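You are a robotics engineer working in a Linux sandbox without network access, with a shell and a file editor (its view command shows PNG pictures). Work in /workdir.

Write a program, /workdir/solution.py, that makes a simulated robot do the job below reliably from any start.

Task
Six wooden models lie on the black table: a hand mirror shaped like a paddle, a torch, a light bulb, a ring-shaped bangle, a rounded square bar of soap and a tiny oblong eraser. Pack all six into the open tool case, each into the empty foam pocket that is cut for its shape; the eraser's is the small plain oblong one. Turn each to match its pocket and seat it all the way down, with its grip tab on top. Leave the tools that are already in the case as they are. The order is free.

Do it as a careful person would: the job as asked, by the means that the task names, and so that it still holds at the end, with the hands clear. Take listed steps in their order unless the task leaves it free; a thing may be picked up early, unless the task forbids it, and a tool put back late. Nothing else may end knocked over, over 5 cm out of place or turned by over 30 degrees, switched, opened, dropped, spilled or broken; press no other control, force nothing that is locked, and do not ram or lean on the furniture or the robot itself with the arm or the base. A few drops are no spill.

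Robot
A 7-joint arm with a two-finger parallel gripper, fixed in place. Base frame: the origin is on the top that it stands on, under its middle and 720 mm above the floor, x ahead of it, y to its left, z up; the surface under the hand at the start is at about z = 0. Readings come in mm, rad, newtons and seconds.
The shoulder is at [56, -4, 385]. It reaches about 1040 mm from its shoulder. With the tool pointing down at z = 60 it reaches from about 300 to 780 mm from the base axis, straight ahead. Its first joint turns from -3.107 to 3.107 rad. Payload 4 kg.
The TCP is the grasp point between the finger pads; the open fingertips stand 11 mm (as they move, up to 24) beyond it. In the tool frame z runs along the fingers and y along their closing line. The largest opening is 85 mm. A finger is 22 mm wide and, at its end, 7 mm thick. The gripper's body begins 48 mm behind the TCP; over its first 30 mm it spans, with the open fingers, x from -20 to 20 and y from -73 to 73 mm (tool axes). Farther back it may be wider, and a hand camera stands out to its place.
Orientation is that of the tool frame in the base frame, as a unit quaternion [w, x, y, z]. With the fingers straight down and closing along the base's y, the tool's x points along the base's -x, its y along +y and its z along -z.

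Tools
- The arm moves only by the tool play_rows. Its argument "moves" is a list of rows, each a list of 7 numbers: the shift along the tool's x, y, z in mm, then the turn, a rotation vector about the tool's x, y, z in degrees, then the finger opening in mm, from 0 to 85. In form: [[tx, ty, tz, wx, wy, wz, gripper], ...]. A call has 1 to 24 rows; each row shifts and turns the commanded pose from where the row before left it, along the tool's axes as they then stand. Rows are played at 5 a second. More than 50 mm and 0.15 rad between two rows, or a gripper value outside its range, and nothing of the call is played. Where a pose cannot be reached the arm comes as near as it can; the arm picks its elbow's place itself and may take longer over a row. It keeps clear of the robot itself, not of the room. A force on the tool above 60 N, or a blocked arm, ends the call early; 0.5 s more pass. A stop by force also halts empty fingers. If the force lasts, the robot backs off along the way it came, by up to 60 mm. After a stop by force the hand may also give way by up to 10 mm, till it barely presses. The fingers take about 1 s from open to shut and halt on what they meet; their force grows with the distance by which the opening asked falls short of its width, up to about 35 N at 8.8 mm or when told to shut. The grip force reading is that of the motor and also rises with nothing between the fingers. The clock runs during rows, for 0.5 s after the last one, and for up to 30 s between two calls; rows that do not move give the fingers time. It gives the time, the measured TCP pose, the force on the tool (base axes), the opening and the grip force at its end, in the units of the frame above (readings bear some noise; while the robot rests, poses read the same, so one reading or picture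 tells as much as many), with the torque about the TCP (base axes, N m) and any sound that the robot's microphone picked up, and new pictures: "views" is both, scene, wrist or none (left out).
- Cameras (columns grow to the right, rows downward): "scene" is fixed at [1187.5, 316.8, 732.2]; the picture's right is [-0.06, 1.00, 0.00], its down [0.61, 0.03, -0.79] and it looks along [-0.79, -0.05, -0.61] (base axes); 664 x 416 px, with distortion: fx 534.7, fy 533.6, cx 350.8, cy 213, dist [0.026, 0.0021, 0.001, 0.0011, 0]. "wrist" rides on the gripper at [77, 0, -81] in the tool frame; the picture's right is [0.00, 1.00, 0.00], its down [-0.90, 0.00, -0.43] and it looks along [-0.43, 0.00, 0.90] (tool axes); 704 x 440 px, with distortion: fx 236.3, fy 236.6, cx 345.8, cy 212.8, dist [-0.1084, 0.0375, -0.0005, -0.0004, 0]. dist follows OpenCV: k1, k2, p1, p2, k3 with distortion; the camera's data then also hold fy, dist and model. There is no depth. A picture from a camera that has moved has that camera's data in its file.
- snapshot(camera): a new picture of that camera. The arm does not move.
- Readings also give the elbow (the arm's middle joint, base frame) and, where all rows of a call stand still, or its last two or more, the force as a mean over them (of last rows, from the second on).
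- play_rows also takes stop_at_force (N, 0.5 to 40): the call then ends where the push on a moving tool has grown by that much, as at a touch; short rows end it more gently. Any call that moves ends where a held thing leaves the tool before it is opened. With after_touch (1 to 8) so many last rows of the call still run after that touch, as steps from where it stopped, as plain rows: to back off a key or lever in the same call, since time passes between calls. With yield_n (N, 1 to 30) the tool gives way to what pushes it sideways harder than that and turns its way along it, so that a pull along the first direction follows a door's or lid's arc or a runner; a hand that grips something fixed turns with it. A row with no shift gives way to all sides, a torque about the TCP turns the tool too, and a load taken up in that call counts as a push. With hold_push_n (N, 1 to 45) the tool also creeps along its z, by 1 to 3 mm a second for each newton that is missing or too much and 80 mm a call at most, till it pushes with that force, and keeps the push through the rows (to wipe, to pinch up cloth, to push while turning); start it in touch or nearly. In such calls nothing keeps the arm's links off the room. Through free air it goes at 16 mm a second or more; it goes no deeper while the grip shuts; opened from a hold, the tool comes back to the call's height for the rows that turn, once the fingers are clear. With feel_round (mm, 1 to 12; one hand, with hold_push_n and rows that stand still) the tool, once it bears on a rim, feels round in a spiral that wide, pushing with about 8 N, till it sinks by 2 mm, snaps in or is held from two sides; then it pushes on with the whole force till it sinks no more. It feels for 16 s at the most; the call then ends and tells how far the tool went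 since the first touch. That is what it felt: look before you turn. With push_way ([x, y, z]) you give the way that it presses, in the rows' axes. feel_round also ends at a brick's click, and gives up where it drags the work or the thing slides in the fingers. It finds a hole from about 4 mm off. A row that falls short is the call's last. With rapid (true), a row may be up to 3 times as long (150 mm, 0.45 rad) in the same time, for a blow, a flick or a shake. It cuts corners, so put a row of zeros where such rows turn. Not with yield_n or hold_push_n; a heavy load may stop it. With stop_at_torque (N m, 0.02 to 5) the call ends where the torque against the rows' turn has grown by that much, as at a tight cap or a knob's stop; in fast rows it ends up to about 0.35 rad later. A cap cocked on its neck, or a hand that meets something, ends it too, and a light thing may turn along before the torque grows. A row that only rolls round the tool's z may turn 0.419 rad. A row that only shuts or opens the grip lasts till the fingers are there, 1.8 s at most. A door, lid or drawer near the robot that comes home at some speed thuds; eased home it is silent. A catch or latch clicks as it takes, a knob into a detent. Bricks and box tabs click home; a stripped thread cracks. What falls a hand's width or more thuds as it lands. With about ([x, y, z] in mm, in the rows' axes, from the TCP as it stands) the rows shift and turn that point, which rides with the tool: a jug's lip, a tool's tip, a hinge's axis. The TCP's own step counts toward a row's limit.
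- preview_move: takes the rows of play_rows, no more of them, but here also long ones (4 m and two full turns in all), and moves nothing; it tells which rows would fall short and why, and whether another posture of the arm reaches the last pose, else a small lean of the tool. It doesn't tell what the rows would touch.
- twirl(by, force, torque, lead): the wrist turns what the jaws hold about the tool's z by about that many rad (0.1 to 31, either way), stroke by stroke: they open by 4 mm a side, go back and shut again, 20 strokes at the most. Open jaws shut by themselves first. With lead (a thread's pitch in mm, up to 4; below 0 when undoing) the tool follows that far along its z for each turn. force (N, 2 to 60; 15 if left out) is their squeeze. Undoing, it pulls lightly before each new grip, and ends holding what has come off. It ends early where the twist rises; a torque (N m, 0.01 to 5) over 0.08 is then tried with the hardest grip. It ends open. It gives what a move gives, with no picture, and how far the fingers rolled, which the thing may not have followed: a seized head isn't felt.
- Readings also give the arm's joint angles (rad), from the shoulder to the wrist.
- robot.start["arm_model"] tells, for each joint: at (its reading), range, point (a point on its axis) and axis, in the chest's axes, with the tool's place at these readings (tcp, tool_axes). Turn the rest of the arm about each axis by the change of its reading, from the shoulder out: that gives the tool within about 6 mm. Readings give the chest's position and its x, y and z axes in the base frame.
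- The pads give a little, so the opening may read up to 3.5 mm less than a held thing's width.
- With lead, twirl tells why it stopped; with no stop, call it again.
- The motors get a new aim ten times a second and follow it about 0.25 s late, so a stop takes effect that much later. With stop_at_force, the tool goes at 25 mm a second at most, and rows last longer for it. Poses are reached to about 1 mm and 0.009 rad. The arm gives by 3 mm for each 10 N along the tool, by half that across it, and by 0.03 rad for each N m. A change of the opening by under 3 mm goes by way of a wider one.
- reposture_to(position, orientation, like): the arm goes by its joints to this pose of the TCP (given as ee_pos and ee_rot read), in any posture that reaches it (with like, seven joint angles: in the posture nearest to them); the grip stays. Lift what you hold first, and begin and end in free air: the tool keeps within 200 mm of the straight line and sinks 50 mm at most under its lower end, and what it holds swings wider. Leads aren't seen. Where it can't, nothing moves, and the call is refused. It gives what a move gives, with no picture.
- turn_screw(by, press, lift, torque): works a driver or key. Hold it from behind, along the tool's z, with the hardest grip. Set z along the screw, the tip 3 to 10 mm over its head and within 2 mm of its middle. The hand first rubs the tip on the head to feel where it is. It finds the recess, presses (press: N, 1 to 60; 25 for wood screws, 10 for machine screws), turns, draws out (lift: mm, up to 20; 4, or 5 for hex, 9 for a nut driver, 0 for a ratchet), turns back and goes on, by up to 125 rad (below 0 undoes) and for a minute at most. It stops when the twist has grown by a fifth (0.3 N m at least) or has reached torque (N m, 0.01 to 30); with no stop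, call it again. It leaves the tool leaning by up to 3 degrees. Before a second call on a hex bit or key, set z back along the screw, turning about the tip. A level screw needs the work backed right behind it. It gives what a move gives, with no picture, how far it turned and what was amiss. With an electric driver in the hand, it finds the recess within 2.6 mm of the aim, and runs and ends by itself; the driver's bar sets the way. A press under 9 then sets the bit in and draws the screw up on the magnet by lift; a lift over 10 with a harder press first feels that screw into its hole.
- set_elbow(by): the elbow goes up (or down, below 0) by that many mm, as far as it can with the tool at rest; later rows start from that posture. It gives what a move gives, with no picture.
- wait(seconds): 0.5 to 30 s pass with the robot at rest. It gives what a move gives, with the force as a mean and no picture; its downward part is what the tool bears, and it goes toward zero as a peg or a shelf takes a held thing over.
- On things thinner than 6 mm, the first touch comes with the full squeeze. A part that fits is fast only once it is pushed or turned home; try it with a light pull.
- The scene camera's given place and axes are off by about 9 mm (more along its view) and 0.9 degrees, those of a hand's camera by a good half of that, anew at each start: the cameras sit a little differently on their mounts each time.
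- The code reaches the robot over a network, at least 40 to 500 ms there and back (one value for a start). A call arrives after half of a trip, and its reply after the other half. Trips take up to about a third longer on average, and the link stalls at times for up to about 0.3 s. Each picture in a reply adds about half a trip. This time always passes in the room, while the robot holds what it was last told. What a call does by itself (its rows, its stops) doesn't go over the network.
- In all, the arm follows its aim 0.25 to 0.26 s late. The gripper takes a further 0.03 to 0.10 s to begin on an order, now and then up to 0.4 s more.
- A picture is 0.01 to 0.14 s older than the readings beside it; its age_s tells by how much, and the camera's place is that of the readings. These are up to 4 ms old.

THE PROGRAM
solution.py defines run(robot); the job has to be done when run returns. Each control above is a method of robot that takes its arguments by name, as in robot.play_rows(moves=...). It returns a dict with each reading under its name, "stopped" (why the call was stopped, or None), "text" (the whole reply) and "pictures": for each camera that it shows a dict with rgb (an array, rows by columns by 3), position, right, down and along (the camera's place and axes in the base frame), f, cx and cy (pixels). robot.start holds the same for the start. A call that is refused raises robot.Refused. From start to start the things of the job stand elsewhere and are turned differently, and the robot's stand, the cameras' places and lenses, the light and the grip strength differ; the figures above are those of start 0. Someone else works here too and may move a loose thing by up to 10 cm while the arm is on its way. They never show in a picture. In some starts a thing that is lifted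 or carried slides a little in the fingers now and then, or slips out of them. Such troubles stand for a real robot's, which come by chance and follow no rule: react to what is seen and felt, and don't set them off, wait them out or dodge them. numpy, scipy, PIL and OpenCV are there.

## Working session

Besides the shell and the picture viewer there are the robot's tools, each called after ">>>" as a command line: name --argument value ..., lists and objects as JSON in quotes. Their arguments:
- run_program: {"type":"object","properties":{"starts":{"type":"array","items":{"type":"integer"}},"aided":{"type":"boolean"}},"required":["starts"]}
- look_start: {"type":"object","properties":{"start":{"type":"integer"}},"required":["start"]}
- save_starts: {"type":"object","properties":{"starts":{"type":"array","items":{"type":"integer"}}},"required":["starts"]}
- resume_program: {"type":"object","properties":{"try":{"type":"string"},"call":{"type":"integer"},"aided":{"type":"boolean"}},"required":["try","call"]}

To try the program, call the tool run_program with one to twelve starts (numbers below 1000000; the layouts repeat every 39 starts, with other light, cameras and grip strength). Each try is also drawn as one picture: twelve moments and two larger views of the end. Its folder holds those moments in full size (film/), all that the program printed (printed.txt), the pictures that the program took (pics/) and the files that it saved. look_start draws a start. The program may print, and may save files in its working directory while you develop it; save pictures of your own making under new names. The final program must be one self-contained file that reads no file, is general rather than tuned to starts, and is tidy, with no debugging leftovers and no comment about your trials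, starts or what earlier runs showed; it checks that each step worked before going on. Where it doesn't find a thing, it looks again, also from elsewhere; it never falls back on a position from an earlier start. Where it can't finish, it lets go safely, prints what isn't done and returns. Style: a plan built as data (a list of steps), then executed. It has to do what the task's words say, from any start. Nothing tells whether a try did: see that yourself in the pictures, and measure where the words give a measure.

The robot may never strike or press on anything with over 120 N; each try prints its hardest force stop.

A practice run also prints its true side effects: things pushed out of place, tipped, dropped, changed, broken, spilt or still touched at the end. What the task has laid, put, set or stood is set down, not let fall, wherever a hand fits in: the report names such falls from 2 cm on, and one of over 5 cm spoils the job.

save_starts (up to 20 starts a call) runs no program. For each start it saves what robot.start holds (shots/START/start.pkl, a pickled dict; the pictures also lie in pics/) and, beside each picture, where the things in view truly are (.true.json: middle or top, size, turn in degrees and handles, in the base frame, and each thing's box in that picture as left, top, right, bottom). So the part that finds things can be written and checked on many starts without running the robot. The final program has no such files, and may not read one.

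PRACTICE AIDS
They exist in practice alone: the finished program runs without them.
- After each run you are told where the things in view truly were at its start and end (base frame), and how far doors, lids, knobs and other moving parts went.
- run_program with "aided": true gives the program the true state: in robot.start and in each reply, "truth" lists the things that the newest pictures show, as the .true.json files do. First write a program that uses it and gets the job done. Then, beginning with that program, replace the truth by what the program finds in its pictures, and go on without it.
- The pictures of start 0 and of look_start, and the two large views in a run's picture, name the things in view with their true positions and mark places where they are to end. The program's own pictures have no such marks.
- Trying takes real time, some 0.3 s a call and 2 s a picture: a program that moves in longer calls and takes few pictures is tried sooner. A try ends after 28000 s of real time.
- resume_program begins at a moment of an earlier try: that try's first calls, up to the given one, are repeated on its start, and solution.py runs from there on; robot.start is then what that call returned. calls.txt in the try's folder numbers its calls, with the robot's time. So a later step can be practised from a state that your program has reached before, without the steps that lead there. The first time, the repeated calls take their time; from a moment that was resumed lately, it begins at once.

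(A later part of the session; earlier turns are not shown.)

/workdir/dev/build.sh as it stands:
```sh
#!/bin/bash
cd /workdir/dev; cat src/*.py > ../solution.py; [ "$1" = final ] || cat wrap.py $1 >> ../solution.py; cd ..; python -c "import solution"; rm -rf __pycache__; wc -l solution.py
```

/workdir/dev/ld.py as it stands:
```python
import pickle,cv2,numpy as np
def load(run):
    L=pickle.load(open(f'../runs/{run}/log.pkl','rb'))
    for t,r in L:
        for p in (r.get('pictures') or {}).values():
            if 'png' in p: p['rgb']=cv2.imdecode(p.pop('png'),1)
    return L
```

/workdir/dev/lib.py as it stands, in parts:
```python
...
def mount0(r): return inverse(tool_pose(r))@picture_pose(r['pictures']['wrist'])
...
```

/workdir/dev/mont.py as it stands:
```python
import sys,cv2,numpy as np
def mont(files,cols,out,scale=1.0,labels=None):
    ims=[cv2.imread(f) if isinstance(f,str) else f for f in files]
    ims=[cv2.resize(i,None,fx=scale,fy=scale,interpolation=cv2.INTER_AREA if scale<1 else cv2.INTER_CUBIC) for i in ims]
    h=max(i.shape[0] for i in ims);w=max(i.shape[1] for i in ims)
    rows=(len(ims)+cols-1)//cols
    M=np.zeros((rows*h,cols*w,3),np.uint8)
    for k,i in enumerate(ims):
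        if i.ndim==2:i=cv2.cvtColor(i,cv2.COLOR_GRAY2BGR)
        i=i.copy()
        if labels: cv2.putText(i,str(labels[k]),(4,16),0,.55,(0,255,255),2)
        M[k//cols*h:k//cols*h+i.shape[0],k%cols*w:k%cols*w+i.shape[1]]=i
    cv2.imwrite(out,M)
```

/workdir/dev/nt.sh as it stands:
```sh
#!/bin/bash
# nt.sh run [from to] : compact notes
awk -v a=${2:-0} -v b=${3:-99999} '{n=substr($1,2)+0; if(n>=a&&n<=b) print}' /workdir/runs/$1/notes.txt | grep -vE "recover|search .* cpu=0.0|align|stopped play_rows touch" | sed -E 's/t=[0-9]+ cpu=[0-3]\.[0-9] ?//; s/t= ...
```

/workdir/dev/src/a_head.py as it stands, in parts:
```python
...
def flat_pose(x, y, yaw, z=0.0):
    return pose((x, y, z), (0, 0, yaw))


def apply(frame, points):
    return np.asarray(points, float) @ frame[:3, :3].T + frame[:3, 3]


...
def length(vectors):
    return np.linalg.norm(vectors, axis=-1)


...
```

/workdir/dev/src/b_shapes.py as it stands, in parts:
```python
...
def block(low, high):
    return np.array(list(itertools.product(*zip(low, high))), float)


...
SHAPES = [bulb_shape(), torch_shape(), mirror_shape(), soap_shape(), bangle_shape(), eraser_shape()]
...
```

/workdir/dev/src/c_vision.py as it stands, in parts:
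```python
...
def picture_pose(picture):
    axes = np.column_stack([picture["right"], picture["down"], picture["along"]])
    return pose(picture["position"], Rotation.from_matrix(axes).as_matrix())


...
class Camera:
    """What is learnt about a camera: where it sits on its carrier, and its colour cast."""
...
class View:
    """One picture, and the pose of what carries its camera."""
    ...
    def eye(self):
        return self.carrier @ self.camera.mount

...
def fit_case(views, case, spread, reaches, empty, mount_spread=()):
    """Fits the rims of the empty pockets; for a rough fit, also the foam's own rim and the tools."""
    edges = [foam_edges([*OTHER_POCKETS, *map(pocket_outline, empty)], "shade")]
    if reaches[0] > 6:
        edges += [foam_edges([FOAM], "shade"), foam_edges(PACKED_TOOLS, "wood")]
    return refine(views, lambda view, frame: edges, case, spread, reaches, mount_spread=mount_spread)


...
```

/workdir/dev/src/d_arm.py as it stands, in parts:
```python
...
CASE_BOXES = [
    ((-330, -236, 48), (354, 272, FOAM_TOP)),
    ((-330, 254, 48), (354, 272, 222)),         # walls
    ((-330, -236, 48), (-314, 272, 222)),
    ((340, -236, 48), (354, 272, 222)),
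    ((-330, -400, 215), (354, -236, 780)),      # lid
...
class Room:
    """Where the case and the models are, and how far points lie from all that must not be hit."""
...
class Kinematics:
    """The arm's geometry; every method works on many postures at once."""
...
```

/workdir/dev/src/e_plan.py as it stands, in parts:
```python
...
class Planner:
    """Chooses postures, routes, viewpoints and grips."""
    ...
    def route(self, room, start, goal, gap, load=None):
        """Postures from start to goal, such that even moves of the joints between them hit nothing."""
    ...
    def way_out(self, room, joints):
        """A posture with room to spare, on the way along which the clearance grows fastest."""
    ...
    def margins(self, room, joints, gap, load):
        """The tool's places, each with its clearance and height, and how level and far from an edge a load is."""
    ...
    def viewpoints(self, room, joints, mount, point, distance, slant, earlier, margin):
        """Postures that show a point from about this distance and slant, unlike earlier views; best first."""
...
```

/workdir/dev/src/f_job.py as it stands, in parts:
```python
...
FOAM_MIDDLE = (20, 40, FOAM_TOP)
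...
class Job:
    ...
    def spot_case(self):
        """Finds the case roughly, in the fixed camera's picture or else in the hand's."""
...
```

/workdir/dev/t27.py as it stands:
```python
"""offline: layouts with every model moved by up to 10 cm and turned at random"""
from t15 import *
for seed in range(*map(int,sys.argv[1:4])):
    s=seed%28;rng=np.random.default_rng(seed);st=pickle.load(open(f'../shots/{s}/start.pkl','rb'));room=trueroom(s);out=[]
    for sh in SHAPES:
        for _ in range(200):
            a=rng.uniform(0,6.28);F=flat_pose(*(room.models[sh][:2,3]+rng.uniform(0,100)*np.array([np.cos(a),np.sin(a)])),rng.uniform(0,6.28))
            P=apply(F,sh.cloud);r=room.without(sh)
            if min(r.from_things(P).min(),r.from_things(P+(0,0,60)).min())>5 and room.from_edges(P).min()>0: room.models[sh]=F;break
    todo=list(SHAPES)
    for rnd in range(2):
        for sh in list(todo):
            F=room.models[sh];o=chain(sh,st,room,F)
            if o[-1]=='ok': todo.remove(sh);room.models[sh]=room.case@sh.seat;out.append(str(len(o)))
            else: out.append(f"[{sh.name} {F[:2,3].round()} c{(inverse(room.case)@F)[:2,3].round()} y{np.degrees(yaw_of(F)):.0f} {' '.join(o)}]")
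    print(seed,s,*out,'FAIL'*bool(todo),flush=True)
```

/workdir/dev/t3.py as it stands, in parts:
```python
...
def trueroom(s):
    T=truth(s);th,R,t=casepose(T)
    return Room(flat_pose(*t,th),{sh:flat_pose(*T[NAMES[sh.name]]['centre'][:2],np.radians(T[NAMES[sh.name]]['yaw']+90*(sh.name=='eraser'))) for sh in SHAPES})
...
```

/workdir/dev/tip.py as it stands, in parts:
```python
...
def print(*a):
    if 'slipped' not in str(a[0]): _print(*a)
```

```bash
cd /workdir/dev; export OMP_NUM_THREADS=1 OPENBLAS_NUM_THREADS=1; cat lib.py; grep "\[" o2.txt; cat > t28.py <<'E'
"""spot_case accuracy, way_out, first route"""
from t3 import *
import os
for s in sorted(map(int,os.listdir('../shots'))):
    st=pickle.load(open(f'../shots/{s}/start.pkl','rb'));K=Kinematics(st);P=Planner(K);true=trueroom(s);q=np.array(st['joint angles']);m=mount0(st)
    p=st['pictures']['scene'];view=View(p,Camera(np.eye(4)),picture_pose(p))
    case,match=spot_case(view, flat_pose(400, 0, 0), 850, np.radians(np.arange(0, 360, 5)), 8)
    case=fit_case([view], case, (20, 20, 0.1, 1e-3, 1e-3, 0.05), (10, 8, 5), SHAPES).frame
    room=Room(case,doubt=30);true=Room(true.case)
    lid=block(*CASE_BOXES[4]);e=length(apply(case,lid)-apply(true.case,lid)).max()
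    q1=P.way_out(room,q)
    cl=lambda R,Q:P.margins(R,np.atleast_2d(Q),85,None)[1][:,0]
    r=None
    for i,v in enumerate(P.viewpoints(room,q1,m,apply(room.case,FOAM_MIDDLE),380,.25,[],40)[:60:5]):
        r=P.route(room,q1,v,85)
        if r is not None: break
    tr=np.vstack([np.linspace(a,b,30) for a,b in itertools.pairwise(r)]) if r is not None else q1[None]
    print(s,s%39,f'm{match:.2f} err{e:.0f} cl {cl(room,q)[0]:.0f}/{cl(true,q)[0]:.0f} -> {cl(room,q1)[0]:.0f}/{cl(true,q1)[0]:.0f} dq {np.abs(q1-q).max():.2f} minway {cl(true,np.linspace(q,q1,10)).min():.0f} route',None if r is None else (i,len(r)-2),f'{cl(true,tr).min():.0f}',flush=True)
E
python t28.py
```

```text
import glob,pickle,time,json,os
for f in sorted(glob.glob(os.path.dirname(os.path.abspath(__file__))+'/src/*.py')): exec(compile(open(f).read(),f,'exec'))
from ld import load
from mont import mont
np.set_printoptions(suppress=True,linewidth=200,precision=2)
def err(A,B):
    D=inverse(B)@A;return np.r_[D[:3,3],np.degrees(turn_vector(D))]
def mkview(r,cam,m0):
    p=r['pictures']['wrist'];return View(p,cam,pose(r['ee_pos'],picture_pose(p)[:3,:3]@m0[:3,:3].T),r['finger_gap'])
def mount0(r): return inverse(tool_pose(r))@picture_pose(r['pictures']['wrist'])
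def draw(view,edges,frame,size=(400,300),room=None,zoom=None):
    P=np.vstack([e[0] for e in edges]);u=view.project(apply(frame,P));u=np.clip(u,0,view.rgb.shape[1::-1]);c=(u.min(0)+u.max(0))/2;k=zoom or min(np.array(size)/(np.ptp(u,axis=0)*1.25+16))
    M=np.array([[k,0,size[0]/2-c[0]*k],[0,k,size[1]/2-c[1]*k]]);im=cv2.warpAffine(view.rgb.astype(np.uint8)[...,::-1],M,size,flags=cv2.INTER_CUBIC)
    for p,_,l in edges:
        W=apply(frame,p)
        for q,s in zip(view.project(W)*k+M[:,2],view.shows(W,room)): cv2.circle(im,(int(q[0]*8),int(q[1]*8)),9,(255,80,0) if not s else (0,0,255) if l=='wood' else (0,255,0),-1,cv2.LINE_AA,3)
    return im
Planner.next_transfer=lambda s,room,sh:next(filter(None,s.transfers(room,sh)),None)
10 10 1 1 [mirror [ 571. -765.] c[265. 422.] y153 NOGRIP] 2 1 1 [mirror [ 571. -765.] c[265. 422.] y153 NOGRIP] FAIL
22 22 1 1 [mirror [ 662. -760.] c[260. 512.] y19 NOGRIP] 1 1 1 [mirror [ 662. -760.] c[260. 512.] y19 NOGRIP] FAIL
51 23 1 [torch [694. 777.] c[194. 727.] y78 NOGRIP] 1 1 1 1 [torch [694. 777.] c[194. 727.] y78 NOGRIP] FAIL
72 16 1 [torch [677. 790.] c[177. 690.] y112 NOGRIP] 1 1 1 1 [torch [677. 790.] c[177. 690.] y112 NOGRIP] FAIL
78 22 1 1 [mirror [ 596. -762.] c[262. 446.] y-47 NOGRIP] 1 1 1 [mirror [ 596. -762.] c[262. 446.] y-47 NOGRIP] FAIL
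0 0 m0.73 err19 cl -66/-26 -> 31/72 dq 0.25 minway -26 route (0, 0) 72
1 1 m0.81 err16 cl 46/46 -> 46/46 dq 0.00 minway 46 route (0, 0) 45
2 2 m0.73 err20 cl 143/143 -> 143/143 dq 0.00 minway 143 route (0, 0) 86
3 3 m0.77 err9 cl 116/116 -> 116/116 dq 0.00 minway 116 route (0, 0) 116
4 4 m0.77 err22 cl 135/142 -> 135/142 dq 0.00 minway 142 route (0, 0) 131
5 5 m0.79 err38 cl 87/87 -> 87/87 dq 0.00 minway 87 route (0, 0) 87
6 6 m0.68 err4 cl 108/108 -> 108/108 dq 0.00 minway 108 route (0, 0) 108
7 7 m0.80 err6 cl 67/67 -> 67/67 dq 0.00 minway 67 route (0, 0) 67
8 8 m0.76 err2 cl 145/145 -> 145/145 dq 0.00 minway 145 route (0, 0) 145
9 9 m0.54 err26 cl 90/90 -> 90/90 dq 0.00 minway 90 route (0, 1) 33
10 10 m0.77 err33 cl 106/140 -> 106/140 dq 0.00 minway 140 route (0, 0) 140
11 11 m0.76 err39 cl 75/75 -> 75/75 dq 0.00 minway 75 route (0, 0) 75
12 12 m0.68 err17 cl 90/102 -> 90/102 dq 0.00 minway 102 route (0, 1) 34
13 13 m0.76 err23 cl 18/18 -> 28/28 dq 0.08 minway 18 route (0, 0) 28
14 14 m0.69 err25 cl 53/53 -> 53/53 dq 0.00 minway 53 route (0, 0) 53
15 15 m0.79 err24 cl 121/121 -> 121/121 dq 0.00 minway 121 route (0, 0) 121
16 16 m0.81 err15 cl 53/53 -> 53/53 dq 0.00 minway 53 route (0, 0) 53
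17 17 m0.68 err21 cl 61/111 -> 61/111 dq 0.00 minway 111 route (0, 0) 111
18 18 m0.73 err21 cl 36/36 -> 36/36 dq 0.00 minway 36 route (0, 0) 36
19 19 m0.76 err28 cl 127/127 -> 127/127 dq 0.00 minway 127 route (0, 0) 127
20 20 m0.72 err20 cl 81/81 -> 81/81 dq 0.00 minway 81 route (0, 1) 24
21 21 m0.78 err36 cl 59/59 -> 59/59 dq 0.00 minway 59 route (0, 0) 59
22 22 m0.81 err13 cl 137/137 -> 137/137 dq 0.00 minway 137 route (0, 0) 137
23 23 m0.76 err24 cl 99/99 -> 99/99 dq 0.00 minway 99 route (0, 0) 99
24 24 m0.79 err10 cl 41/41 -> 41/41 dq 0.00 minway 41 route (0, 0) 41
25 25 m0.79 err16 cl 25/25 -> 25/25 dq 0.00 minway 25 route (0, 0) 25
26 26 m0.75 err23 cl 67/80 -> 67/80 dq 0.00 minway 80 route (0, 0) 80
27 27 m0.69 err56 cl 121/121 -> 121/121 dq 0.00 minway 121 route (0, 0) 121
79 1 m0.70 err24 cl 104/109 -> 104/109 dq 0.00 minway 109 route (0, 0) 108
82 4 m0.76 err13 cl 64/64 -> 64/64 dq 0.00 minway 64 route (0, 0) 64
85 7 m0.70 err41 cl -27/-22 -> 35/42 dq 0.19 minway -22 route (0, 0) 42
88 10 m0.77 err31 cl 61/61 -> 61/61 dq 0.00 minway 61 route (0, 1) 25
90 12 m0.77 err15 cl 33/33 -> 33/33 dq 0.00 minway 33 route (0, 0) 33
94 16 m0.78 err17 cl 63/63 -> 63/63 dq 0.00 minway 63 route (0, 0) 63
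99 21 m0.74 err10 cl 114/118 -> 114/118 dq 0.00 minway 118 route (0, 0) 114
100 22 m0.75 err35 cl 130/135 -> 130/135 dq 0.00 minway 135 route (0, 0) 135
101 23 m0.73 err13 cl 75/75 -> 75/75 dq 0.00 minway 75 route (0, 0) 75
102 24 m0.76 err10 cl -69/-31 -> 37/76 dq 0.32 minway -31 route (0, 1) 65
104 26 m0.72 err7 cl 104/104 -> 104/104 dq 0.00 minway 104 route (0, 0) 104
118 1 m0.75 err5 cl 16/49 -> 32/65 dq 0.03 minway 49 route (0, 2) 23
133 16 m0.73 err31 cl 15/64 -> 29/77 dq 0.08 minway 64 route (0, 0) 77
141 24 m0.80 err8 cl 45/45 -> 45/45 dq 0.00 minway 45 route (0, 0) 45
157 1 m0.69 err29 cl 61/61 -> 61/61 dq 0.00 minway 61 route (0, 0) 61
172 16 m0.79 err26 cl -29/13 -> 29/76 dq 0.16 minway 13 route (0, 1) 68
180 24 m0.76 err26 cl 30/30 -> 30/30 dq 0.00 minway 30 route (0, 0) 30
196 1 m0.73 err23 cl 47/47 -> 47/47 dq 0.00 minway 47 route (0, 3) 24
211 16 m0.80 err13 cl 62/62 -> 62/62 dq 0.00 minway 62 route (0, 0) 62
219 24 m0.78 err18 cl 56/56 -> 56/56 dq 0.00 minway 56 route (0, 0) 56
```

```bash
cd /workdir/dev; pkill -f t27.py; cp -r src old/src4; ./build.sh
```

```text
1880 solution.py
```

>>> run_program --starts '[55,85,102,172,118,133,196,88]' --aided true

```text
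start 55: the program ran to its end; ended at 551 s after 264 calls; force stops 0; side effects: none; picture: runs/016_start55/film.png
truly, at the start (base frame, mm): wooden hand mirror middle [708.0, 501.0, 18.0], turned 15.0 degrees; mirror pocket top [494.0, 3.0, 189.0], turned 0.0 degrees; wooden bangle middle [98.0, 375.0, 16.0], turned 66.0 degrees; bangle pocket top [486.0, 98.0, 191.0], turned 60.0 degrees; wooden eraser middle [189.0, 662.0, 16.0], turned -22.0 degrees; eraser pocket top [404.0, 53.0, 193.0], turned -90.0 degrees; wooden soap bar middle [246.0, 851.0, 20.0], turned 159.0 degrees; soap pocket top [580.0, 99.0, 185.0], turned -90.0 degrees; wooden light bulb middle [390.0, 523.0, 38.0], turned -32.0 degrees; bulb pocket top [571.0, 179.0, 165.0], turned -128.0 degrees; wooden torch middle [623.0, 742.0, 29.0], turned -50.0 degrees; torch pocket top [642.0, 256.0, 173.0], turned 180.0 degrees; tool case lid middle [513.0, -229.0, 477.0], turned to 93.9 degrees (shut 0.0, open 94.0); near stay link middle [192.0, -116.0, 357.0], turned to -0.0 degrees (shut 0.0, open 178.0); near stay arm middle [188.0, 6.0, 262.0], turned to -0.0 degrees (shut -4.0, open 175.0); perfume bottle cap middle [307.0, 9.0, 197.0], turned 90.0 degrees
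truly, at the end (base frame, mm): wooden hand mirror middle [494.0, 3.0, 207.0], turned 0.0 degrees; mirror pocket top [494.0, 3.0, 189.0], turned 0.0 degrees; wooden bangle middle [486.0, 98.0, 207.0], turned 59.0 degrees; bangle pocket top [486.0, 98.0, 191.0], turned 60.0 degrees; wooden eraser middle [405.0, 52.0, 208.0], turned -90.0 degrees; eraser pocket top [404.0, 53.0, 193.0], turned -90.0 degrees; wooden soap bar middle [580.0, 99.0, 204.0], turned 0.0 degrees; soap pocket top [580.0, 99.0, 185.0], turned -90.0 degrees; wooden light bulb middle [572.0, 178.0, 203.0], turned -128.0 degrees; bulb pocket top [571.0, 179.0, 165.0], turned -128.0 degrees; wooden torch middle [642.0, 255.0, 201.0], turned 180.0 degrees; torch pocket top [642.0, 256.0, 173.0], turned 180.0 degrees; wooden screwdriver middle [376.0, 255.0, 205.0], turned 180.0 degrees; large wooden spanner middle [388.0, 182.0, 211.0], turned 1.0 degrees; near case latch middle [333.0, 376.0, 168.0], turned to 176.0 degrees (shut 0.0, open 176.0); far case latch middle [693.0, 376.0, 168.0], turned to 176.0 degrees (shut 0.0, open 176.0)
truly, parts that move: tool case lid turns from 0 (shut) to 94 (open) degrees: 93.9 at the start, 93.9 to 93.9 on the way, 93.9 at the end; near stay link turns from 0 (shut) to 178 (open) degrees: -0 at the start, -0 to -0 on the way, -0 at the end; near stay arm turns from -4 (shut) to 175 (open) degrees: -0 at the start, -0 to -0 on the way, -0 at the end; far case latch turns from 0 (shut) to 176 (open) degrees: 176 at the start, 176 to 176 on the way, 176 at the end; near case latch turns from 0 (shut) to 176 (open) degrees: 176 at the start, 176 to 176 on the way, 176 at the end; red sunglasses left temple turns from 88 (shut) to 0 (open) degrees: -0 at the start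, -0 to -0 on the way, -0 at the end; red sunglasses right temple turns from 88 (shut) to 0 (open) degrees: 0 at the start, 0 to 0 on the way, 0 at the end; far stay arm turns from -4 (shut) to 175 (open) degrees: -0 at the start, -0 to -0 on the way, -0 at the end
All six models are in their pockets.

start 85: the program ran to its end; ended at 532 s after 251 calls; force stops 0; side effects: none; picture: runs/016_start85/film.png
truly, at the start (base frame, mm): wooden hand mirror middle [465.0, 390.0, 18.0], turned 120.0 degrees; mirror pocket top [494.0, -47.0, 189.0], turned 0.0 degrees; wooden bangle middle [30.0, 636.0, 16.0], turned -3.0 degrees; bangle pocket top [486.0, 48.0, 191.0], turned 60.0 degrees; wooden eraser middle [232.0, 597.0, 16.0], turned 115.0 degrees; eraser pocket top [404.0, 3.0, 193.0], turned -90.0 degrees; wooden soap bar middle [498.0, 712.0, 20.0], turned -173.0 degrees; soap pocket top [580.0, 49.0, 185.0], turned -90.0 degrees; wooden light bulb middle [218.0, 390.0, 38.0], turned -32.0 degrees; bulb pocket top [571.0, 129.0, 165.0], turned -128.0 degrees; wooden torch middle [435.0, 589.0, 29.0], turned -6.0 degrees; torch pocket top [642.0, 206.0, 173.0], turned 180.0 degrees; near stay link middle [192.0, -166.0, 357.0], turned to -0.0 degrees (shut 0.0, open 178.0); near stay arm middle [188.0, -44.0, 262.0], turned to -0.0 degrees (shut -4.0, open 175.0); perfume bottle cap middle [307.0, -41.0, 197.0], turned 90.0 degrees; wooden perfume bottle middle [307.0, -4.0, 209.0], turned 92.0 degrees
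truly, at the end (base frame, mm): wooden hand mirror middle [495.0, -46.0, 207.0], turned 0.0 degrees; mirror pocket top [494.0, -47.0, 189.0], turned 0.0 degrees; wooden bangle middle [486.0, 48.0, 207.0], turned 60.0 degrees; bangle pocket top [486.0, 48.0, 191.0], turned 60.0 degrees; wooden eraser middle [405.0, 4.0, 208.0], turned 90.0 degrees; eraser pocket top [404.0, 3.0, 193.0], turned -90.0 degrees; wooden soap bar middle [581.0, 50.0, 204.0], turned 0.0 degrees; soap pocket top [580.0, 49.0, 185.0], turned -90.0 degrees; wooden light bulb middle [573.0, 128.0, 203.0], turned -128.0 degrees; bulb pocket top [571.0, 129.0, 165.0], turned -128.0 degrees; wooden torch middle [642.0, 206.0, 201.0], turned 180.0 degrees; torch pocket top [642.0, 206.0, 173.0], turned 180.0 degrees; large wooden spanner middle [388.0, 132.0, 211.0], turned 1.0 degrees; wooden screwdriver middle [376.0, 205.0, 205.0], turned 180.0 degrees; wooden perfume bottle middle [307.0, -4.0, 209.0], turned 92.0 degrees; perfume bottle cap middle [307.0, -41.0, 197.0], turned 90.0 degrees
truly, parts that move: near stay link turns from 0 (shut) to 178 (open) degrees: -0 at the start, -0 to -0 on the way, -0 at the end; near stay arm turns from -4 (shut) to 175 (open) degrees: -0 at the start, -0 to -0 on the way, -0 at the end; tool case lid turns from 0 (shut) to 94 (open) degrees: 93.9 at the start, 93.9 to 93.9 on the way, 93.9 at the end; far case latch turns from 0 (shut) to 176 (open) degrees: 176 at the start, 176 to 176 on the way, 176 at the end; near case latch turns from 0 (shut) to 176 (open) degrees: 176 at the start, 176 to 176 on the way, 176 at the end
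All six models are in their pockets.

start 102: the program ran to its end; ended at 767 s after 306 calls; force stops 0; side effects: none; picture: runs/016_start102/film.png
truly, at the start (base frame, mm): wooden hand mirror middle [478.0, 415.0, 18.0], turned 129.0 degrees; mirror pocket top [494.0, 3.0, 189.0], turned 0.0 degrees; wooden bangle middle [130.0, 532.0, 16.0], turned 88.0 degrees; bangle pocket top [486.0, 98.0, 191.0], turned 60.0 degrees; wooden eraser middle [214.0, 721.0, 16.0], turned 2.0 degrees; eraser pocket top [404.0, 53.0, 193.0], turned -90.0 degrees; wooden soap bar middle [368.0, 728.0, 20.0], turned 160.0 degrees; soap pocket top [580.0, 99.0, 185.0], turned -90.0 degrees; wooden light bulb middle [278.0, 540.0, 38.0], turned 53.0 degrees; bulb pocket top [571.0, 179.0, 165.0], turned -128.0 degrees; wooden torch middle [732.0, 589.0, 29.0], turned -2.0 degrees; torch pocket top [642.0, 256.0, 173.0], turned 180.0 degrees; large wooden spanner middle [388.0, 182.0, 211.0], turned 1.0 degrees; tool case lid middle [513.0, -229.0, 477.0], turned to 93.9 degrees (shut 0.0, open 94.0); wooden perfume bottle middle [307.0, 46.0, 209.0], turned 92.0 degrees; perfume bottle cap middle [307.0, 9.0, 197.0], turned 90.0 degrees
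truly, at the end (base frame, mm): wooden hand mirror middle [494.0, 2.0, 207.0], turned 0.0 degrees; mirror pocket top [494.0, 3.0, 189.0], turned 0.0 degrees; wooden bangle middle [486.0, 98.0, 207.0], turned 60.0 degrees; bangle pocket top [486.0, 98.0, 191.0], turned 60.0 degrees; wooden eraser middle [402.0, 53.0, 208.0], turned 89.0 degrees; eraser pocket top [404.0, 53.0, 193.0], turned -90.0 degrees; wooden soap bar middle [581.0, 99.0, 204.0], turned 0.0 degrees; soap pocket top [580.0, 99.0, 185.0], turned -90.0 degrees; wooden light bulb middle [573.0, 179.0, 203.0], turned -128.0 degrees; bulb pocket top [571.0, 179.0, 165.0], turned -128.0 degrees; wooden torch middle [643.0, 256.0, 201.0], turned 180.0 degrees; torch pocket top [642.0, 256.0, 173.0], turned 180.0 degrees; large wooden spanner middle [388.0, 182.0, 211.0], turned 1.0 degrees; wooden screwdriver middle [376.0, 255.0, 205.0], turned 180.0 degrees; wooden perfume bottle middle [307.0, 46.0, 209.0], turned 92.0 degrees; perfume bottle cap middle [307.0, 9.0, 197.0], turned 90.0 degrees
truly, parts that move: tool case lid turns from 0 (shut) to 94 (open) degrees: 93.9 at the start, 93.9 to 93.9 on the way, 93.9 at the end; near stay link turns from 0 (shut) to 178 (open) degrees: -0 at the start, -0 to -0 on the way, -0 at the end; near case latch turns from 0 (shut) to 176 (open) degrees: 176 at the start, 176 to 176 on the way, 176 at the end; far case latch turns from 0 (shut) to 176 (open) degrees: 176 at the start, 176 to 176 on the way, 176 at the end; red sunglasses left temple turns from 88 (shut) to 0 (open) degrees: -0 at the start, -0 to -0 on the way, -0 at the end; red sunglasses right temple turns from 88 (shut) to 0 (open) degrees: 0 at the start, 0 to 0 on the way, 0 at the end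; near stay arm turns from -4 (shut) to 175 (open) degrees: -0 at the start, -0 to -0 on the way, -0 at the end
pack the bulb: it is no longer where it was
pack the torch: it slipped out of the fingers
All six models are in their pockets.

start 172: the program ran to its end; ended at 583 s after 275 calls; force stops 0; side effects: none; picture: runs/016_start172/film.png
truly, at the start (base frame, mm): wooden hand mirror middle [708.0, 501.0, 18.0], turned 15.0 degrees; mirror pocket top [494.0, 3.0, 189.0], turned 0.0 degrees; wooden bangle middle [98.0, 375.0, 16.0], turned 66.0 degrees; bangle pocket top [486.0, 98.0, 191.0], turned 60.0 degrees; wooden eraser middle [189.0, 662.0, 16.0], turned -22.0 degrees; eraser pocket top [404.0, 53.0, 193.0], turned -90.0 degrees; wooden soap bar middle [246.0, 851.0, 20.0], turned 159.0 degrees; soap pocket top [580.0, 99.0, 185.0], turned -90.0 degrees; wooden light bulb middle [390.0, 523.0, 38.0], turned -32.0 degrees; bulb pocket top [571.0, 179.0, 165.0], turned -128.0 degrees; wooden torch middle [623.0, 742.0, 29.0], turned -50.0 degrees; torch pocket top [642.0, 256.0, 173.0], turned 180.0 degrees; near stay link middle [192.0, -116.0, 357.0], turned to -0.0 degrees (shut 0.0, open 178.0); near stay arm middle [188.0, 6.0, 262.0], turned to -0.0 degrees (shut -4.0, open 175.0); wooden perfume bottle middle [307.0, 46.0, 209.0], turned 92.0 degrees; perfume bottle cap middle [307.0, 9.0, 197.0], turned 90.0 degrees
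truly, at the end (base frame, mm): wooden hand mirror middle [494.0, 4.0, 207.0], turned 0.0 degrees; mirror pocket top [494.0, 3.0, 189.0], turned 0.0 degrees; wooden bangle middle [486.0, 97.0, 207.0], turned 60.0 degrees; bangle pocket top [486.0, 98.0, 191.0], turned 60.0 degrees; wooden eraser middle [403.0, 53.0, 208.0], turned -90.0 degrees; eraser pocket top [404.0, 53.0, 193.0], turned -90.0 degrees; wooden soap bar middle [580.0, 99.0, 204.0], turned 0.0 degrees; soap pocket top [580.0, 99.0, 185.0], turned -90.0 degrees; wooden light bulb middle [573.0, 178.0, 203.0], turned -128.0 degrees; bulb pocket top [571.0, 179.0, 165.0], turned -128.0 degrees; wooden torch middle [642.0, 256.0, 201.0], turned -180.0 degrees; torch pocket top [642.0, 256.0, 173.0], turned 180.0 degrees; large wooden spanner middle [388.0, 182.0, 211.0], turned 1.0 degrees; wooden screwdriver middle [376.0, 255.0, 205.0], turned 180.0 degrees; wooden perfume bottle middle [307.0, 46.0, 209.0], turned 92.0 degrees; perfume bottle cap middle [307.0, 9.0, 197.0], turned 90.0 degrees
truly, parts that move: near stay link turns from 0 (shut) to 178 (open) degrees: -0 at the start, -0 to -0 on the way, -0 at the end; near stay arm turns from -4 (shut) to 175 (open) degrees: -0 at the start, -0 to -0 on the way, -0 at the end; tool case lid turns from 0 (shut) to 94 (open) degrees: 93.9 at the start, 93.9 to 93.9 on the way, 93.9 at the end; far case latch turns from 0 (shut) to 176 (open) degrees: 176 at the start, 176 to 176 on the way, 176 at the end; near case latch turns from 0 (shut) to 176 (open) degrees: 176 at the start, 176 to 176 on the way, 176 at the end; red sunglasses left temple turns from 88 (shut) to 0 (open) degrees: -0 at the start, -0 to -0 on the way, -0 at the end; red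 sunglasses right temple turns from 88 (shut) to 0 (open) degrees: 0 at the start, 0 to 0 on the way, 0 at the end; far stay arm turns from -4 (shut) to 175 (open) degrees: -0 at the start, -0 to -0 on the way, -0 at the end
pack the torch: it has been moved
All six models are in their pockets.

start 118: the program ran to its end; ended at 607 s after 272 calls; force stops 0; side effects: none; picture: runs/016_start118/film.png
truly, at the start (base frame, mm): wooden hand mirror middle [566.0, 466.0, 18.0], turned 152.0 degrees; mirror pocket top [494.0, 3.0, 189.0], turned 0.0 degrees; wooden bangle middle [32.0, 386.0, 16.0], turned -162.0 degrees; bangle pocket top [486.0, 98.0, 191.0], turned 60.0 degrees; wooden eraser middle [302.0, 728.0, 16.0], turned 77.0 degrees; eraser pocket top [404.0, 53.0, 193.0], turned -90.0 degrees; wooden soap bar middle [203.0, 743.0, 20.0], turned -119.0 degrees; soap pocket top [580.0, 99.0, 185.0], turned -90.0 degrees; wooden light bulb middle [219.0, 515.0, 38.0], turned 131.0 degrees; bulb pocket top [571.0, 179.0, 165.0], turned -128.0 degrees; wooden torch middle [407.0, 783.0, 29.0], turned 90.0 degrees; torch pocket top [642.0, 256.0, 173.0], turned 180.0 degrees; near stay link middle [192.0, -116.0, 357.0], turned to -0.0 degrees (shut 0.0, open 178.0); tool case lid middle [513.0, -229.0, 477.0], turned to 93.9 degrees (shut 0.0, open 94.0); perfume bottle cap middle [307.0, 9.0, 197.0], turned 90.0 degrees; near stay arm middle [188.0, 6.0, 262.0], turned to -0.0 degrees (shut -4.0, open 175.0)
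truly, at the end (base frame, mm): wooden hand mirror middle [494.0, 2.0, 207.0], turned 0.0 degrees; mirror pocket top [494.0, 3.0, 189.0], turned 0.0 degrees; wooden bangle middle [485.0, 97.0, 207.0], turned 60.0 degrees; bangle pocket top [486.0, 98.0, 191.0], turned 60.0 degrees; wooden eraser middle [404.0, 53.0, 208.0], turned -90.0 degrees; eraser pocket top [404.0, 53.0, 193.0], turned -90.0 degrees; wooden soap bar middle [580.0, 100.0, 204.0], turned 90.0 degrees; soap pocket top [580.0, 99.0, 185.0], turned -90.0 degrees; wooden light bulb middle [573.0, 178.0, 203.0], turned -128.0 degrees; bulb pocket top [571.0, 179.0, 165.0], turned -128.0 degrees; wooden torch middle [643.0, 255.0, 201.0], turned -180.0 degrees; torch pocket top [642.0, 256.0, 173.0], turned 180.0 degrees; large wooden spanner middle [388.0, 182.0, 211.0], turned 1.0 degrees; wooden screwdriver middle [376.0, 255.0, 205.0], turned 180.0 degrees; wooden perfume bottle middle [307.0, 46.0, 209.0], turned 92.0 degrees; perfume bottle cap middle [307.0, 9.0, 197.0], turned 90.0 degrees
truly, parts that move: near stay link turns from 0 (shut) to 178 (open) degrees: -0 at the start, -0 to -0 on the way, -0 at the end; tool case lid turns from 0 (shut) to 94 (open) degrees: 93.9 at the start, 93.9 to 93.9 on the way, 93.9 at the end; near stay arm turns from -4 (shut) to 175 (open) degrees: -0 at the start, -0 to -0 on the way, -0 at the end; near case latch turns from 0 (shut) to 176 (open) degrees: 176 at the start, 176 to 176 on the way, 176 at the end; far case latch turns from 0 (shut) to 176 (open) degrees: 176 at the start, 176 to 176 on the way, 176 at the end
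All six models are in their pockets.

start 133: the program ran to its end; ended at 595 s after 277 calls; force stops 0; side effects: none; picture: runs/016_start133/film.png
truly, at the start (base frame, mm): wooden hand mirror middle [708.0, 502.0, 18.0], turned 15.0 degrees; mirror pocket top [494.0, 4.0, 189.0], turned 0.0 degrees; wooden bangle middle [98.0, 375.0, 16.0], turned 66.0 degrees; bangle pocket top [486.0, 98.0, 191.0], turned 60.0 degrees; wooden eraser middle [189.0, 662.0, 16.0], turned -22.0 degrees; eraser pocket top [404.0, 53.0, 193.0], turned -90.0 degrees; wooden soap bar middle [246.0, 851.0, 20.0], turned 159.0 degrees; soap pocket top [580.0, 99.0, 185.0], turned -90.0 degrees; wooden light bulb middle [390.0, 523.0, 38.0], turned -32.0 degrees; bulb pocket top [571.0, 179.0, 165.0], turned -128.0 degrees; wooden torch middle [623.0, 743.0, 29.0], turned -50.0 degrees; torch pocket top [642.0, 256.0, 173.0], turned 180.0 degrees; large wooden spanner middle [388.0, 182.0, 211.0], turned 1.0 degrees; wooden screwdriver middle [376.0, 255.0, 205.0], turned 180.0 degrees; wooden perfume bottle middle [307.0, 46.0, 209.0], turned 92.0 degrees; tool case middle [513.0, 123.0, 135.0], turned -90.0 degrees
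truly, at the end (base frame, mm): wooden hand mirror middle [494.0, 3.0, 207.0], turned 0.0 degrees; mirror pocket top [494.0, 4.0, 189.0], turned 0.0 degrees; wooden bangle middle [486.0, 98.0, 207.0], turned 60.0 degrees; bangle pocket top [486.0, 98.0, 191.0], turned 60.0 degrees; wooden eraser middle [403.0, 53.0, 208.0], turned -90.0 degrees; eraser pocket top [404.0, 53.0, 193.0], turned -90.0 degrees; wooden soap bar middle [581.0, 100.0, 204.0], turned 0.0 degrees; soap pocket top [580.0, 99.0, 185.0], turned -90.0 degrees; wooden light bulb middle [572.0, 179.0, 203.0], turned -128.0 degrees; bulb pocket top [571.0, 179.0, 165.0], turned -128.0 degrees; wooden torch middle [641.0, 256.0, 201.0], turned -180.0 degrees; torch pocket top [642.0, 256.0, 173.0], turned -180.0 degrees; large wooden spanner middle [388.0, 182.0, 211.0], turned 1.0 degrees; wooden screwdriver middle [376.0, 255.0, 205.0], turned 180.0 degrees; wooden perfume bottle middle [307.0, 46.0, 209.0], turned 92.0 degrees; perfume bottle cap middle [307.0, 9.0, 197.0], turned 90.0 degrees
truly, parts that move: near case latch turns from 0 (shut) to 176 (open) degrees: 176 at the start, 176 to 176 on the way, 176 at the end; far case latch turns from 0 (shut) to 176 (open) degrees: 176 at the start, 176 to 176 on the way, 176 at the end; red sunglasses left temple turns from 88 (shut) to 0 (open) degrees: -0 at the start, -0 to -0 on the way, -0 at the end; red sunglasses right temple turns from 88 (shut) to 0 (open) degrees: 0 at the start, 0 to 0 on the way, 0 at the end; far stay arm turns from -4 (shut) to 175 (open) degrees: -0 at the start, -0 to -0 on the way, -0 at the end; near stay arm turns from -4 (shut) to 175 (open) degrees: -0 at the start, -0 to -0 on the way, -0 at the end
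pack the torch: it slipped out of the fingers
pack the soap: the fingers shut to 0 mm instead of 36 mm
All six models are in their pockets.

start 196: the program ran to its end; ended at 715 s after 275 calls; force stops 0; side effects: none; picture: runs/016_start196/film.png
truly, at the start (base frame, mm): wooden hand mirror middle [566.0, 466.0, 18.0], turned 152.0 degrees; mirror pocket top [494.0, 3.0, 189.0], turned 0.0 degrees; wooden bangle middle [32.0, 386.0, 16.0], turned -162.0 degrees; bangle pocket top [486.0, 98.0, 191.0], turned 60.0 degrees; wooden eraser middle [302.0, 728.0, 16.0], turned 77.0 degrees; eraser pocket top [404.0, 53.0, 193.0], turned -90.0 degrees; wooden soap bar middle [203.0, 743.0, 20.0], turned -119.0 degrees; soap pocket top [580.0, 99.0, 185.0], turned -90.0 degrees; wooden light bulb middle [219.0, 515.0, 38.0], turned 131.0 degrees; bulb pocket top [571.0, 179.0, 165.0], turned -128.0 degrees; wooden torch middle [407.0, 783.0, 29.0], turned 90.0 degrees; torch pocket top [642.0, 256.0, 173.0], turned 180.0 degrees; near stay link middle [192.0, -116.0, 357.0], turned to -0.0 degrees (shut 0.0, open 178.0); tool case lid middle [513.0, -229.0, 477.0], turned to 93.9 degrees (shut 0.0, open 94.0); near stay arm middle [188.0, 6.0, 262.0], turned to -0.0 degrees (shut -4.0, open 175.0); wooden perfume bottle middle [307.0, 46.0, 209.0], turned 92.0 degrees
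truly, at the end (base frame, mm): wooden hand mirror middle [494.0, 3.0, 207.0], turned 0.0 degrees; mirror pocket top [494.0, 3.0, 189.0], turned 0.0 degrees; wooden bangle middle [486.0, 97.0, 207.0], turned 60.0 degrees; bangle pocket top [486.0, 98.0, 191.0], turned 60.0 degrees; wooden eraser middle [405.0, 54.0, 208.0], turned -90.0 degrees; eraser pocket top [404.0, 53.0, 193.0], turned -90.0 degrees; wooden soap bar middle [580.0, 100.0, 204.0], turned 90.0 degrees; soap pocket top [580.0, 99.0, 185.0], turned -90.0 degrees; wooden light bulb middle [572.0, 177.0, 203.0], turned -128.0 degrees; bulb pocket top [571.0, 179.0, 165.0], turned -128.0 degrees; wooden torch middle [642.0, 255.0, 201.0], turned 180.0 degrees; torch pocket top [642.0, 256.0, 173.0], turned 180.0 degrees; large wooden spanner middle [388.0, 182.0, 211.0], turned 1.0 degrees; wooden screwdriver middle [376.0, 255.0, 205.0], turned 180.0 degrees; near case latch middle [333.0, 376.0, 168.0], turned to 176.0 degrees (shut 0.0, open 176.0); wooden perfume bottle middle [307.0, 46.0, 209.0], turned 92.0 degrees
truly, parts that move: near stay link turns from 0 (shut) to 178 (open) degrees: -0 at the start, -0 to -0 on the way, -0 at the end; tool case lid turns from 0 (shut) to 94 (open) degrees: 93.9 at the start, 93.9 to 93.9 on the way, 93.9 at the end; near stay arm turns from -4 (shut) to 175 (open) degrees: -0 at the start, -0 to -0 on the way, -0 at the end; near case latch turns from 0 (shut) to 176 (open) degrees: 176 at the start, 176 to 176 on the way, 176 at the end; far case latch turns from 0 (shut) to 176 (open) degrees: 176 at the start, 176 to 176 on the way, 176 at the end
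All six models are in their pockets.

start 88: the program ran to its end; ended at 597 s after 272 calls; force stops 0; side effects: none; picture: runs/016_start88/film.png
truly, at the start (base frame, mm): wooden hand mirror middle [603.0, -687.0, 18.0], turned 9.0 degrees; mirror pocket top [53.0, -494.0, 189.0], turned -90.0 degrees; wooden bangle middle [502.0, 80.0, 16.0], turned 159.0 degrees; bangle pocket top [148.0, -486.0, 191.0], turned -30.0 degrees; wooden eraser middle [791.0, -351.0, 16.0], turned -80.0 degrees; eraser pocket top [103.0, -404.0, 193.0], turned 180.0 degrees; wooden soap bar middle [884.0, -303.0, 20.0], turned 30.0 degrees; soap pocket top [149.0, -580.0, 185.0], turned 180.0 degrees; wooden light bulb middle [542.0, -288.0, 38.0], turned -68.0 degrees; bulb pocket top [229.0, -571.0, 165.0], turned 142.0 degrees; wooden torch middle [825.0, -530.0, 29.0], turned 165.0 degrees; torch pocket top [305.0, -642.0, 173.0], turned 90.0 degrees; near stay arm middle [56.0, -188.0, 262.0], turned to -0.0 degrees (shut -4.0, open 175.0)
truly, at the end (base frame, mm): wooden hand mirror middle [54.0, -494.0, 207.0], turned -90.0 degrees; mirror pocket top [53.0, -494.0, 189.0], turned -90.0 degrees; wooden bangle middle [148.0, -486.0, 207.0], turned -30.0 degrees; bangle pocket top [148.0, -486.0, 191.0], turned -30.0 degrees; wooden eraser middle [103.0, -405.0, 208.0], turned 0.0 degrees; eraser pocket top [103.0, -404.0, 193.0], turned 180.0 degrees; wooden soap bar middle [150.0, -581.0, 204.0], turned 0.0 degrees; soap pocket top [149.0, -580.0, 185.0], turned 180.0 degrees; wooden light bulb middle [227.0, -572.0, 203.0], turned 142.0 degrees; bulb pocket top [229.0, -571.0, 165.0], turned 142.0 degrees; wooden torch middle [306.0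, -643.0, 201.0], turned 90.0 degrees; torch pocket top [305.0, -642.0, 173.0], turned 90.0 degrees; wooden screwdriver middle [305.0, -376.0, 205.0], turned 90.0 degrees; large wooden spanner middle [232.0, -388.0, 211.0], turned -89.0 degrees; near case latch middle [426.0, -333.0, 168.0], turned to 176.0 degrees (shut 0.0, open 176.0); far case latch middle [426.0, -693.0, 168.0], turned to 176.0 degrees (shut 0.0, open 176.0)
truly, parts that move: near stay arm turns from -4 (shut) to 175 (open) degrees: -0 at the start, -0 to -0 on the way, -0 at the end; near case latch turns from 0 (shut) to 176 (open) degrees: 176 at the start, 176 to 176 on the way, 176 at the end; far case latch turns from 0 (shut) to 176 (open) degrees: 176 at the start, 176 to 176 on the way, 176 at the end
pack the bangle: the fingers shut to 0 mm instead of 7 mm
All six models are in their pockets.
```

```bash
cd /workdir/dev; python an.py 016; ./nt.sh 016_start133 | grep -A8 -B6 "fingers shut"; echo; ./nt.sh 016_start88 | grep -A8 -B6 "fingers shut"
```

```text
016_start102 40:SETB inspect it is no longer where it w | 63:meas bulb err [-0.7, -0.2, 5.0] 0/1 | 86:stage torch w7 l30 >0 | 120:SLIP
016_start118 75:stage torch w7 l30 >0
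016_start133 71:stage torch w50 l50 >0 | 86:SLIP | 171:SETB grasp the fingers shut to 0 mm ins
016_start172 72:stage torch w50 l50 >0 | 103:SETB approach it has been moved | 112:lies 20
016_start196 78:stage torch w7 l30 >0 | 91:meas torch err [1.1, -0.3, -7.3] 0/6 | 93:meas torch err [0.6, -0.3, -7.3] 0/6 | 255:meas eraser err [0.4, -0.5, 4.4] 0/1 | 257:meas eraser err [0.5, -0.2, 4.3] 0/1
016_start55 71:stage torch w50 l50 >0
016_start85 
016_start88 64:stage torch w7 l50 >0 | 198:SETB grasp the fingers shut to 0 mm ins
[147] ml  ([-0.6 0.1 0.9 0 -0 -0.1] '[-0.2 -0.2 -0.1] yaw 0.3 tilt 0.1/0 true [494 3 235] z [216 253]' 6.7 '0.97/0.4')
[150] lower  ([0.6 -0.1 -0.6 -0.1 -0.1 0] [0.9 0.8 1.2])
[157] confirm mirror ('[0.7 0.5 -1.4] yaw 0.3 tilt 0.9/0 true [494 3 207] z [189 225]' 'seat' [0.7 0.3 -1.6 0.2 -0.9 0.2] 0.92)
[164] inspect soap [-0.1 0.1 -1.2] yaw -0.5 tilt 0.1/0 true [246 851 20] z [0 39]
[164] grip soap w=36 lean=30 goal=[80 -1 185] tilt=0 
[168] approach soap [0 0.1 -1.1] yaw -0.4 tilt 0.1/0 true [246 851 20] z [0 39]
[171] SETBACK grasp the fingers shut to 0 mm instead of 36 mm
[177] inspect soap [0.8 -0.4 -1.1] yaw 0.2 tilt 0/0 true [214 766 20] z [0 39]
[177] grip soap w=36 lean=15 goal=[80 -1 185] tilt=0 
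[181] approach soap [0.6 -0.4 -1.2] yaw 0 tilt 0.1/0 true [214 766 20] z [0 39]
[183] grasp soap (35.7 38.5 [-0.4 -0.5 -0.4])
[185] ml  ([0.6 0.3 -0.3 -0 0 0] '[0.6 0.2 -0.3] yaw 0 tilt 0.1/0 true [215 766 64] z [45 84]' 35.7 '0.99/0.6')
[189] ml  ([0.4 0.1 4.1 -0 0.2 -0] '[-0.3 -1 -1.2] yaw 0.3 tilt 0.1/1 true [580 99 271] z [251 291]' 35.7 '0.99/0.5 SLID')
[191] ml  ([0.6 0.1 3.9 0 0.2 -0.2] '[-0.4 -1.2 -0.3] yaw 0.4 tilt 0.1/1 true [581 99 238] z [218 258]' 35.7 '0.98/0.5')
[194] lower  ([-0.5 -0.2 2.6 0.1 -0 -0.1] [-0.6 -0.2 0.1])

[170] ml  ([-0.2 0.3 -0.2 0.1 -0.1 -0.1] '[-0.4 0.4 0.5] yaw 0.4 tilt 0.3/0 true [150 -580 237] z [218 257]' 36 '0.98/0.5')
[173] lower  ([-0.3 0.8 -0.6 0.3 -0.1 -0.1] [-0.1 0.2 0])
[180] confirm soap ('[-0.3 0.5 -0.2] yaw -0.2 tilt 0.8/0 true [150 -581 204] z [185 224]' 'seat' [-0.6 0.9 -1.4 0.3 -0.7 -0.2] 0.94)
[188] inspect bangle [-0.2 0.1 1.3] yaw 1.2 tilt 0/0 true [502 80 16] z [0 32]
[188] grip bangle w=7 lean=5 goal=[-14 -2 191] tilt=0 
[195] approach bangle [-0.2 0.2 1.4] yaw 1.1 tilt 0.1/0 true [502 80 16] z [0 32]
[198] SETBACK grasp the fingers shut to 0 mm instead of 7 mm
[206] inspect bangle [-0.3 -0.4 0.4] yaw 0.7 tilt 0.1/0 true [433 59 16] z [0 32]
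[206] grip bangle w=7 lean=5 goal=[-14 -2 191] tilt=0 
[211] approach bangle [0.2 -0.1 0.9] yaw 1.2 tilt 0.1/0 true [433 59 16] z [0 32]
[213] grasp bangle (7.3 33.5 [-0.9 -0.1 -0.4])
[215] ml  ([-0.8 0.3 -1.1 -0 -0.1 0] '[-0.3 0.9 1.1] yaw 0 tilt 0.1/0 true [433 57 60] z [44 76]' 7.3 '0.86/0.8')
[219] ml  ([-0.5 0.4 -1.2 0 0 -0] '[0.5 -0.6 1.5] yaw 0.1 tilt 0.2/0 true [146 -485 270] z [254 286]' 6.8 '0.93/0.7')
[221] ml  ([-0.7 0.3 -1.2 -0 0 0.1] '[-0.2 -0.2 1.7] yaw -0 tilt 0.2/0 true [149 -486 232] z [216 249]' 6.8 '0.91/0.8')
[224] lower  ([0.2 -0.1 0.2 -0 -0.2 -0.1] [-0.5 0 0.6])
```

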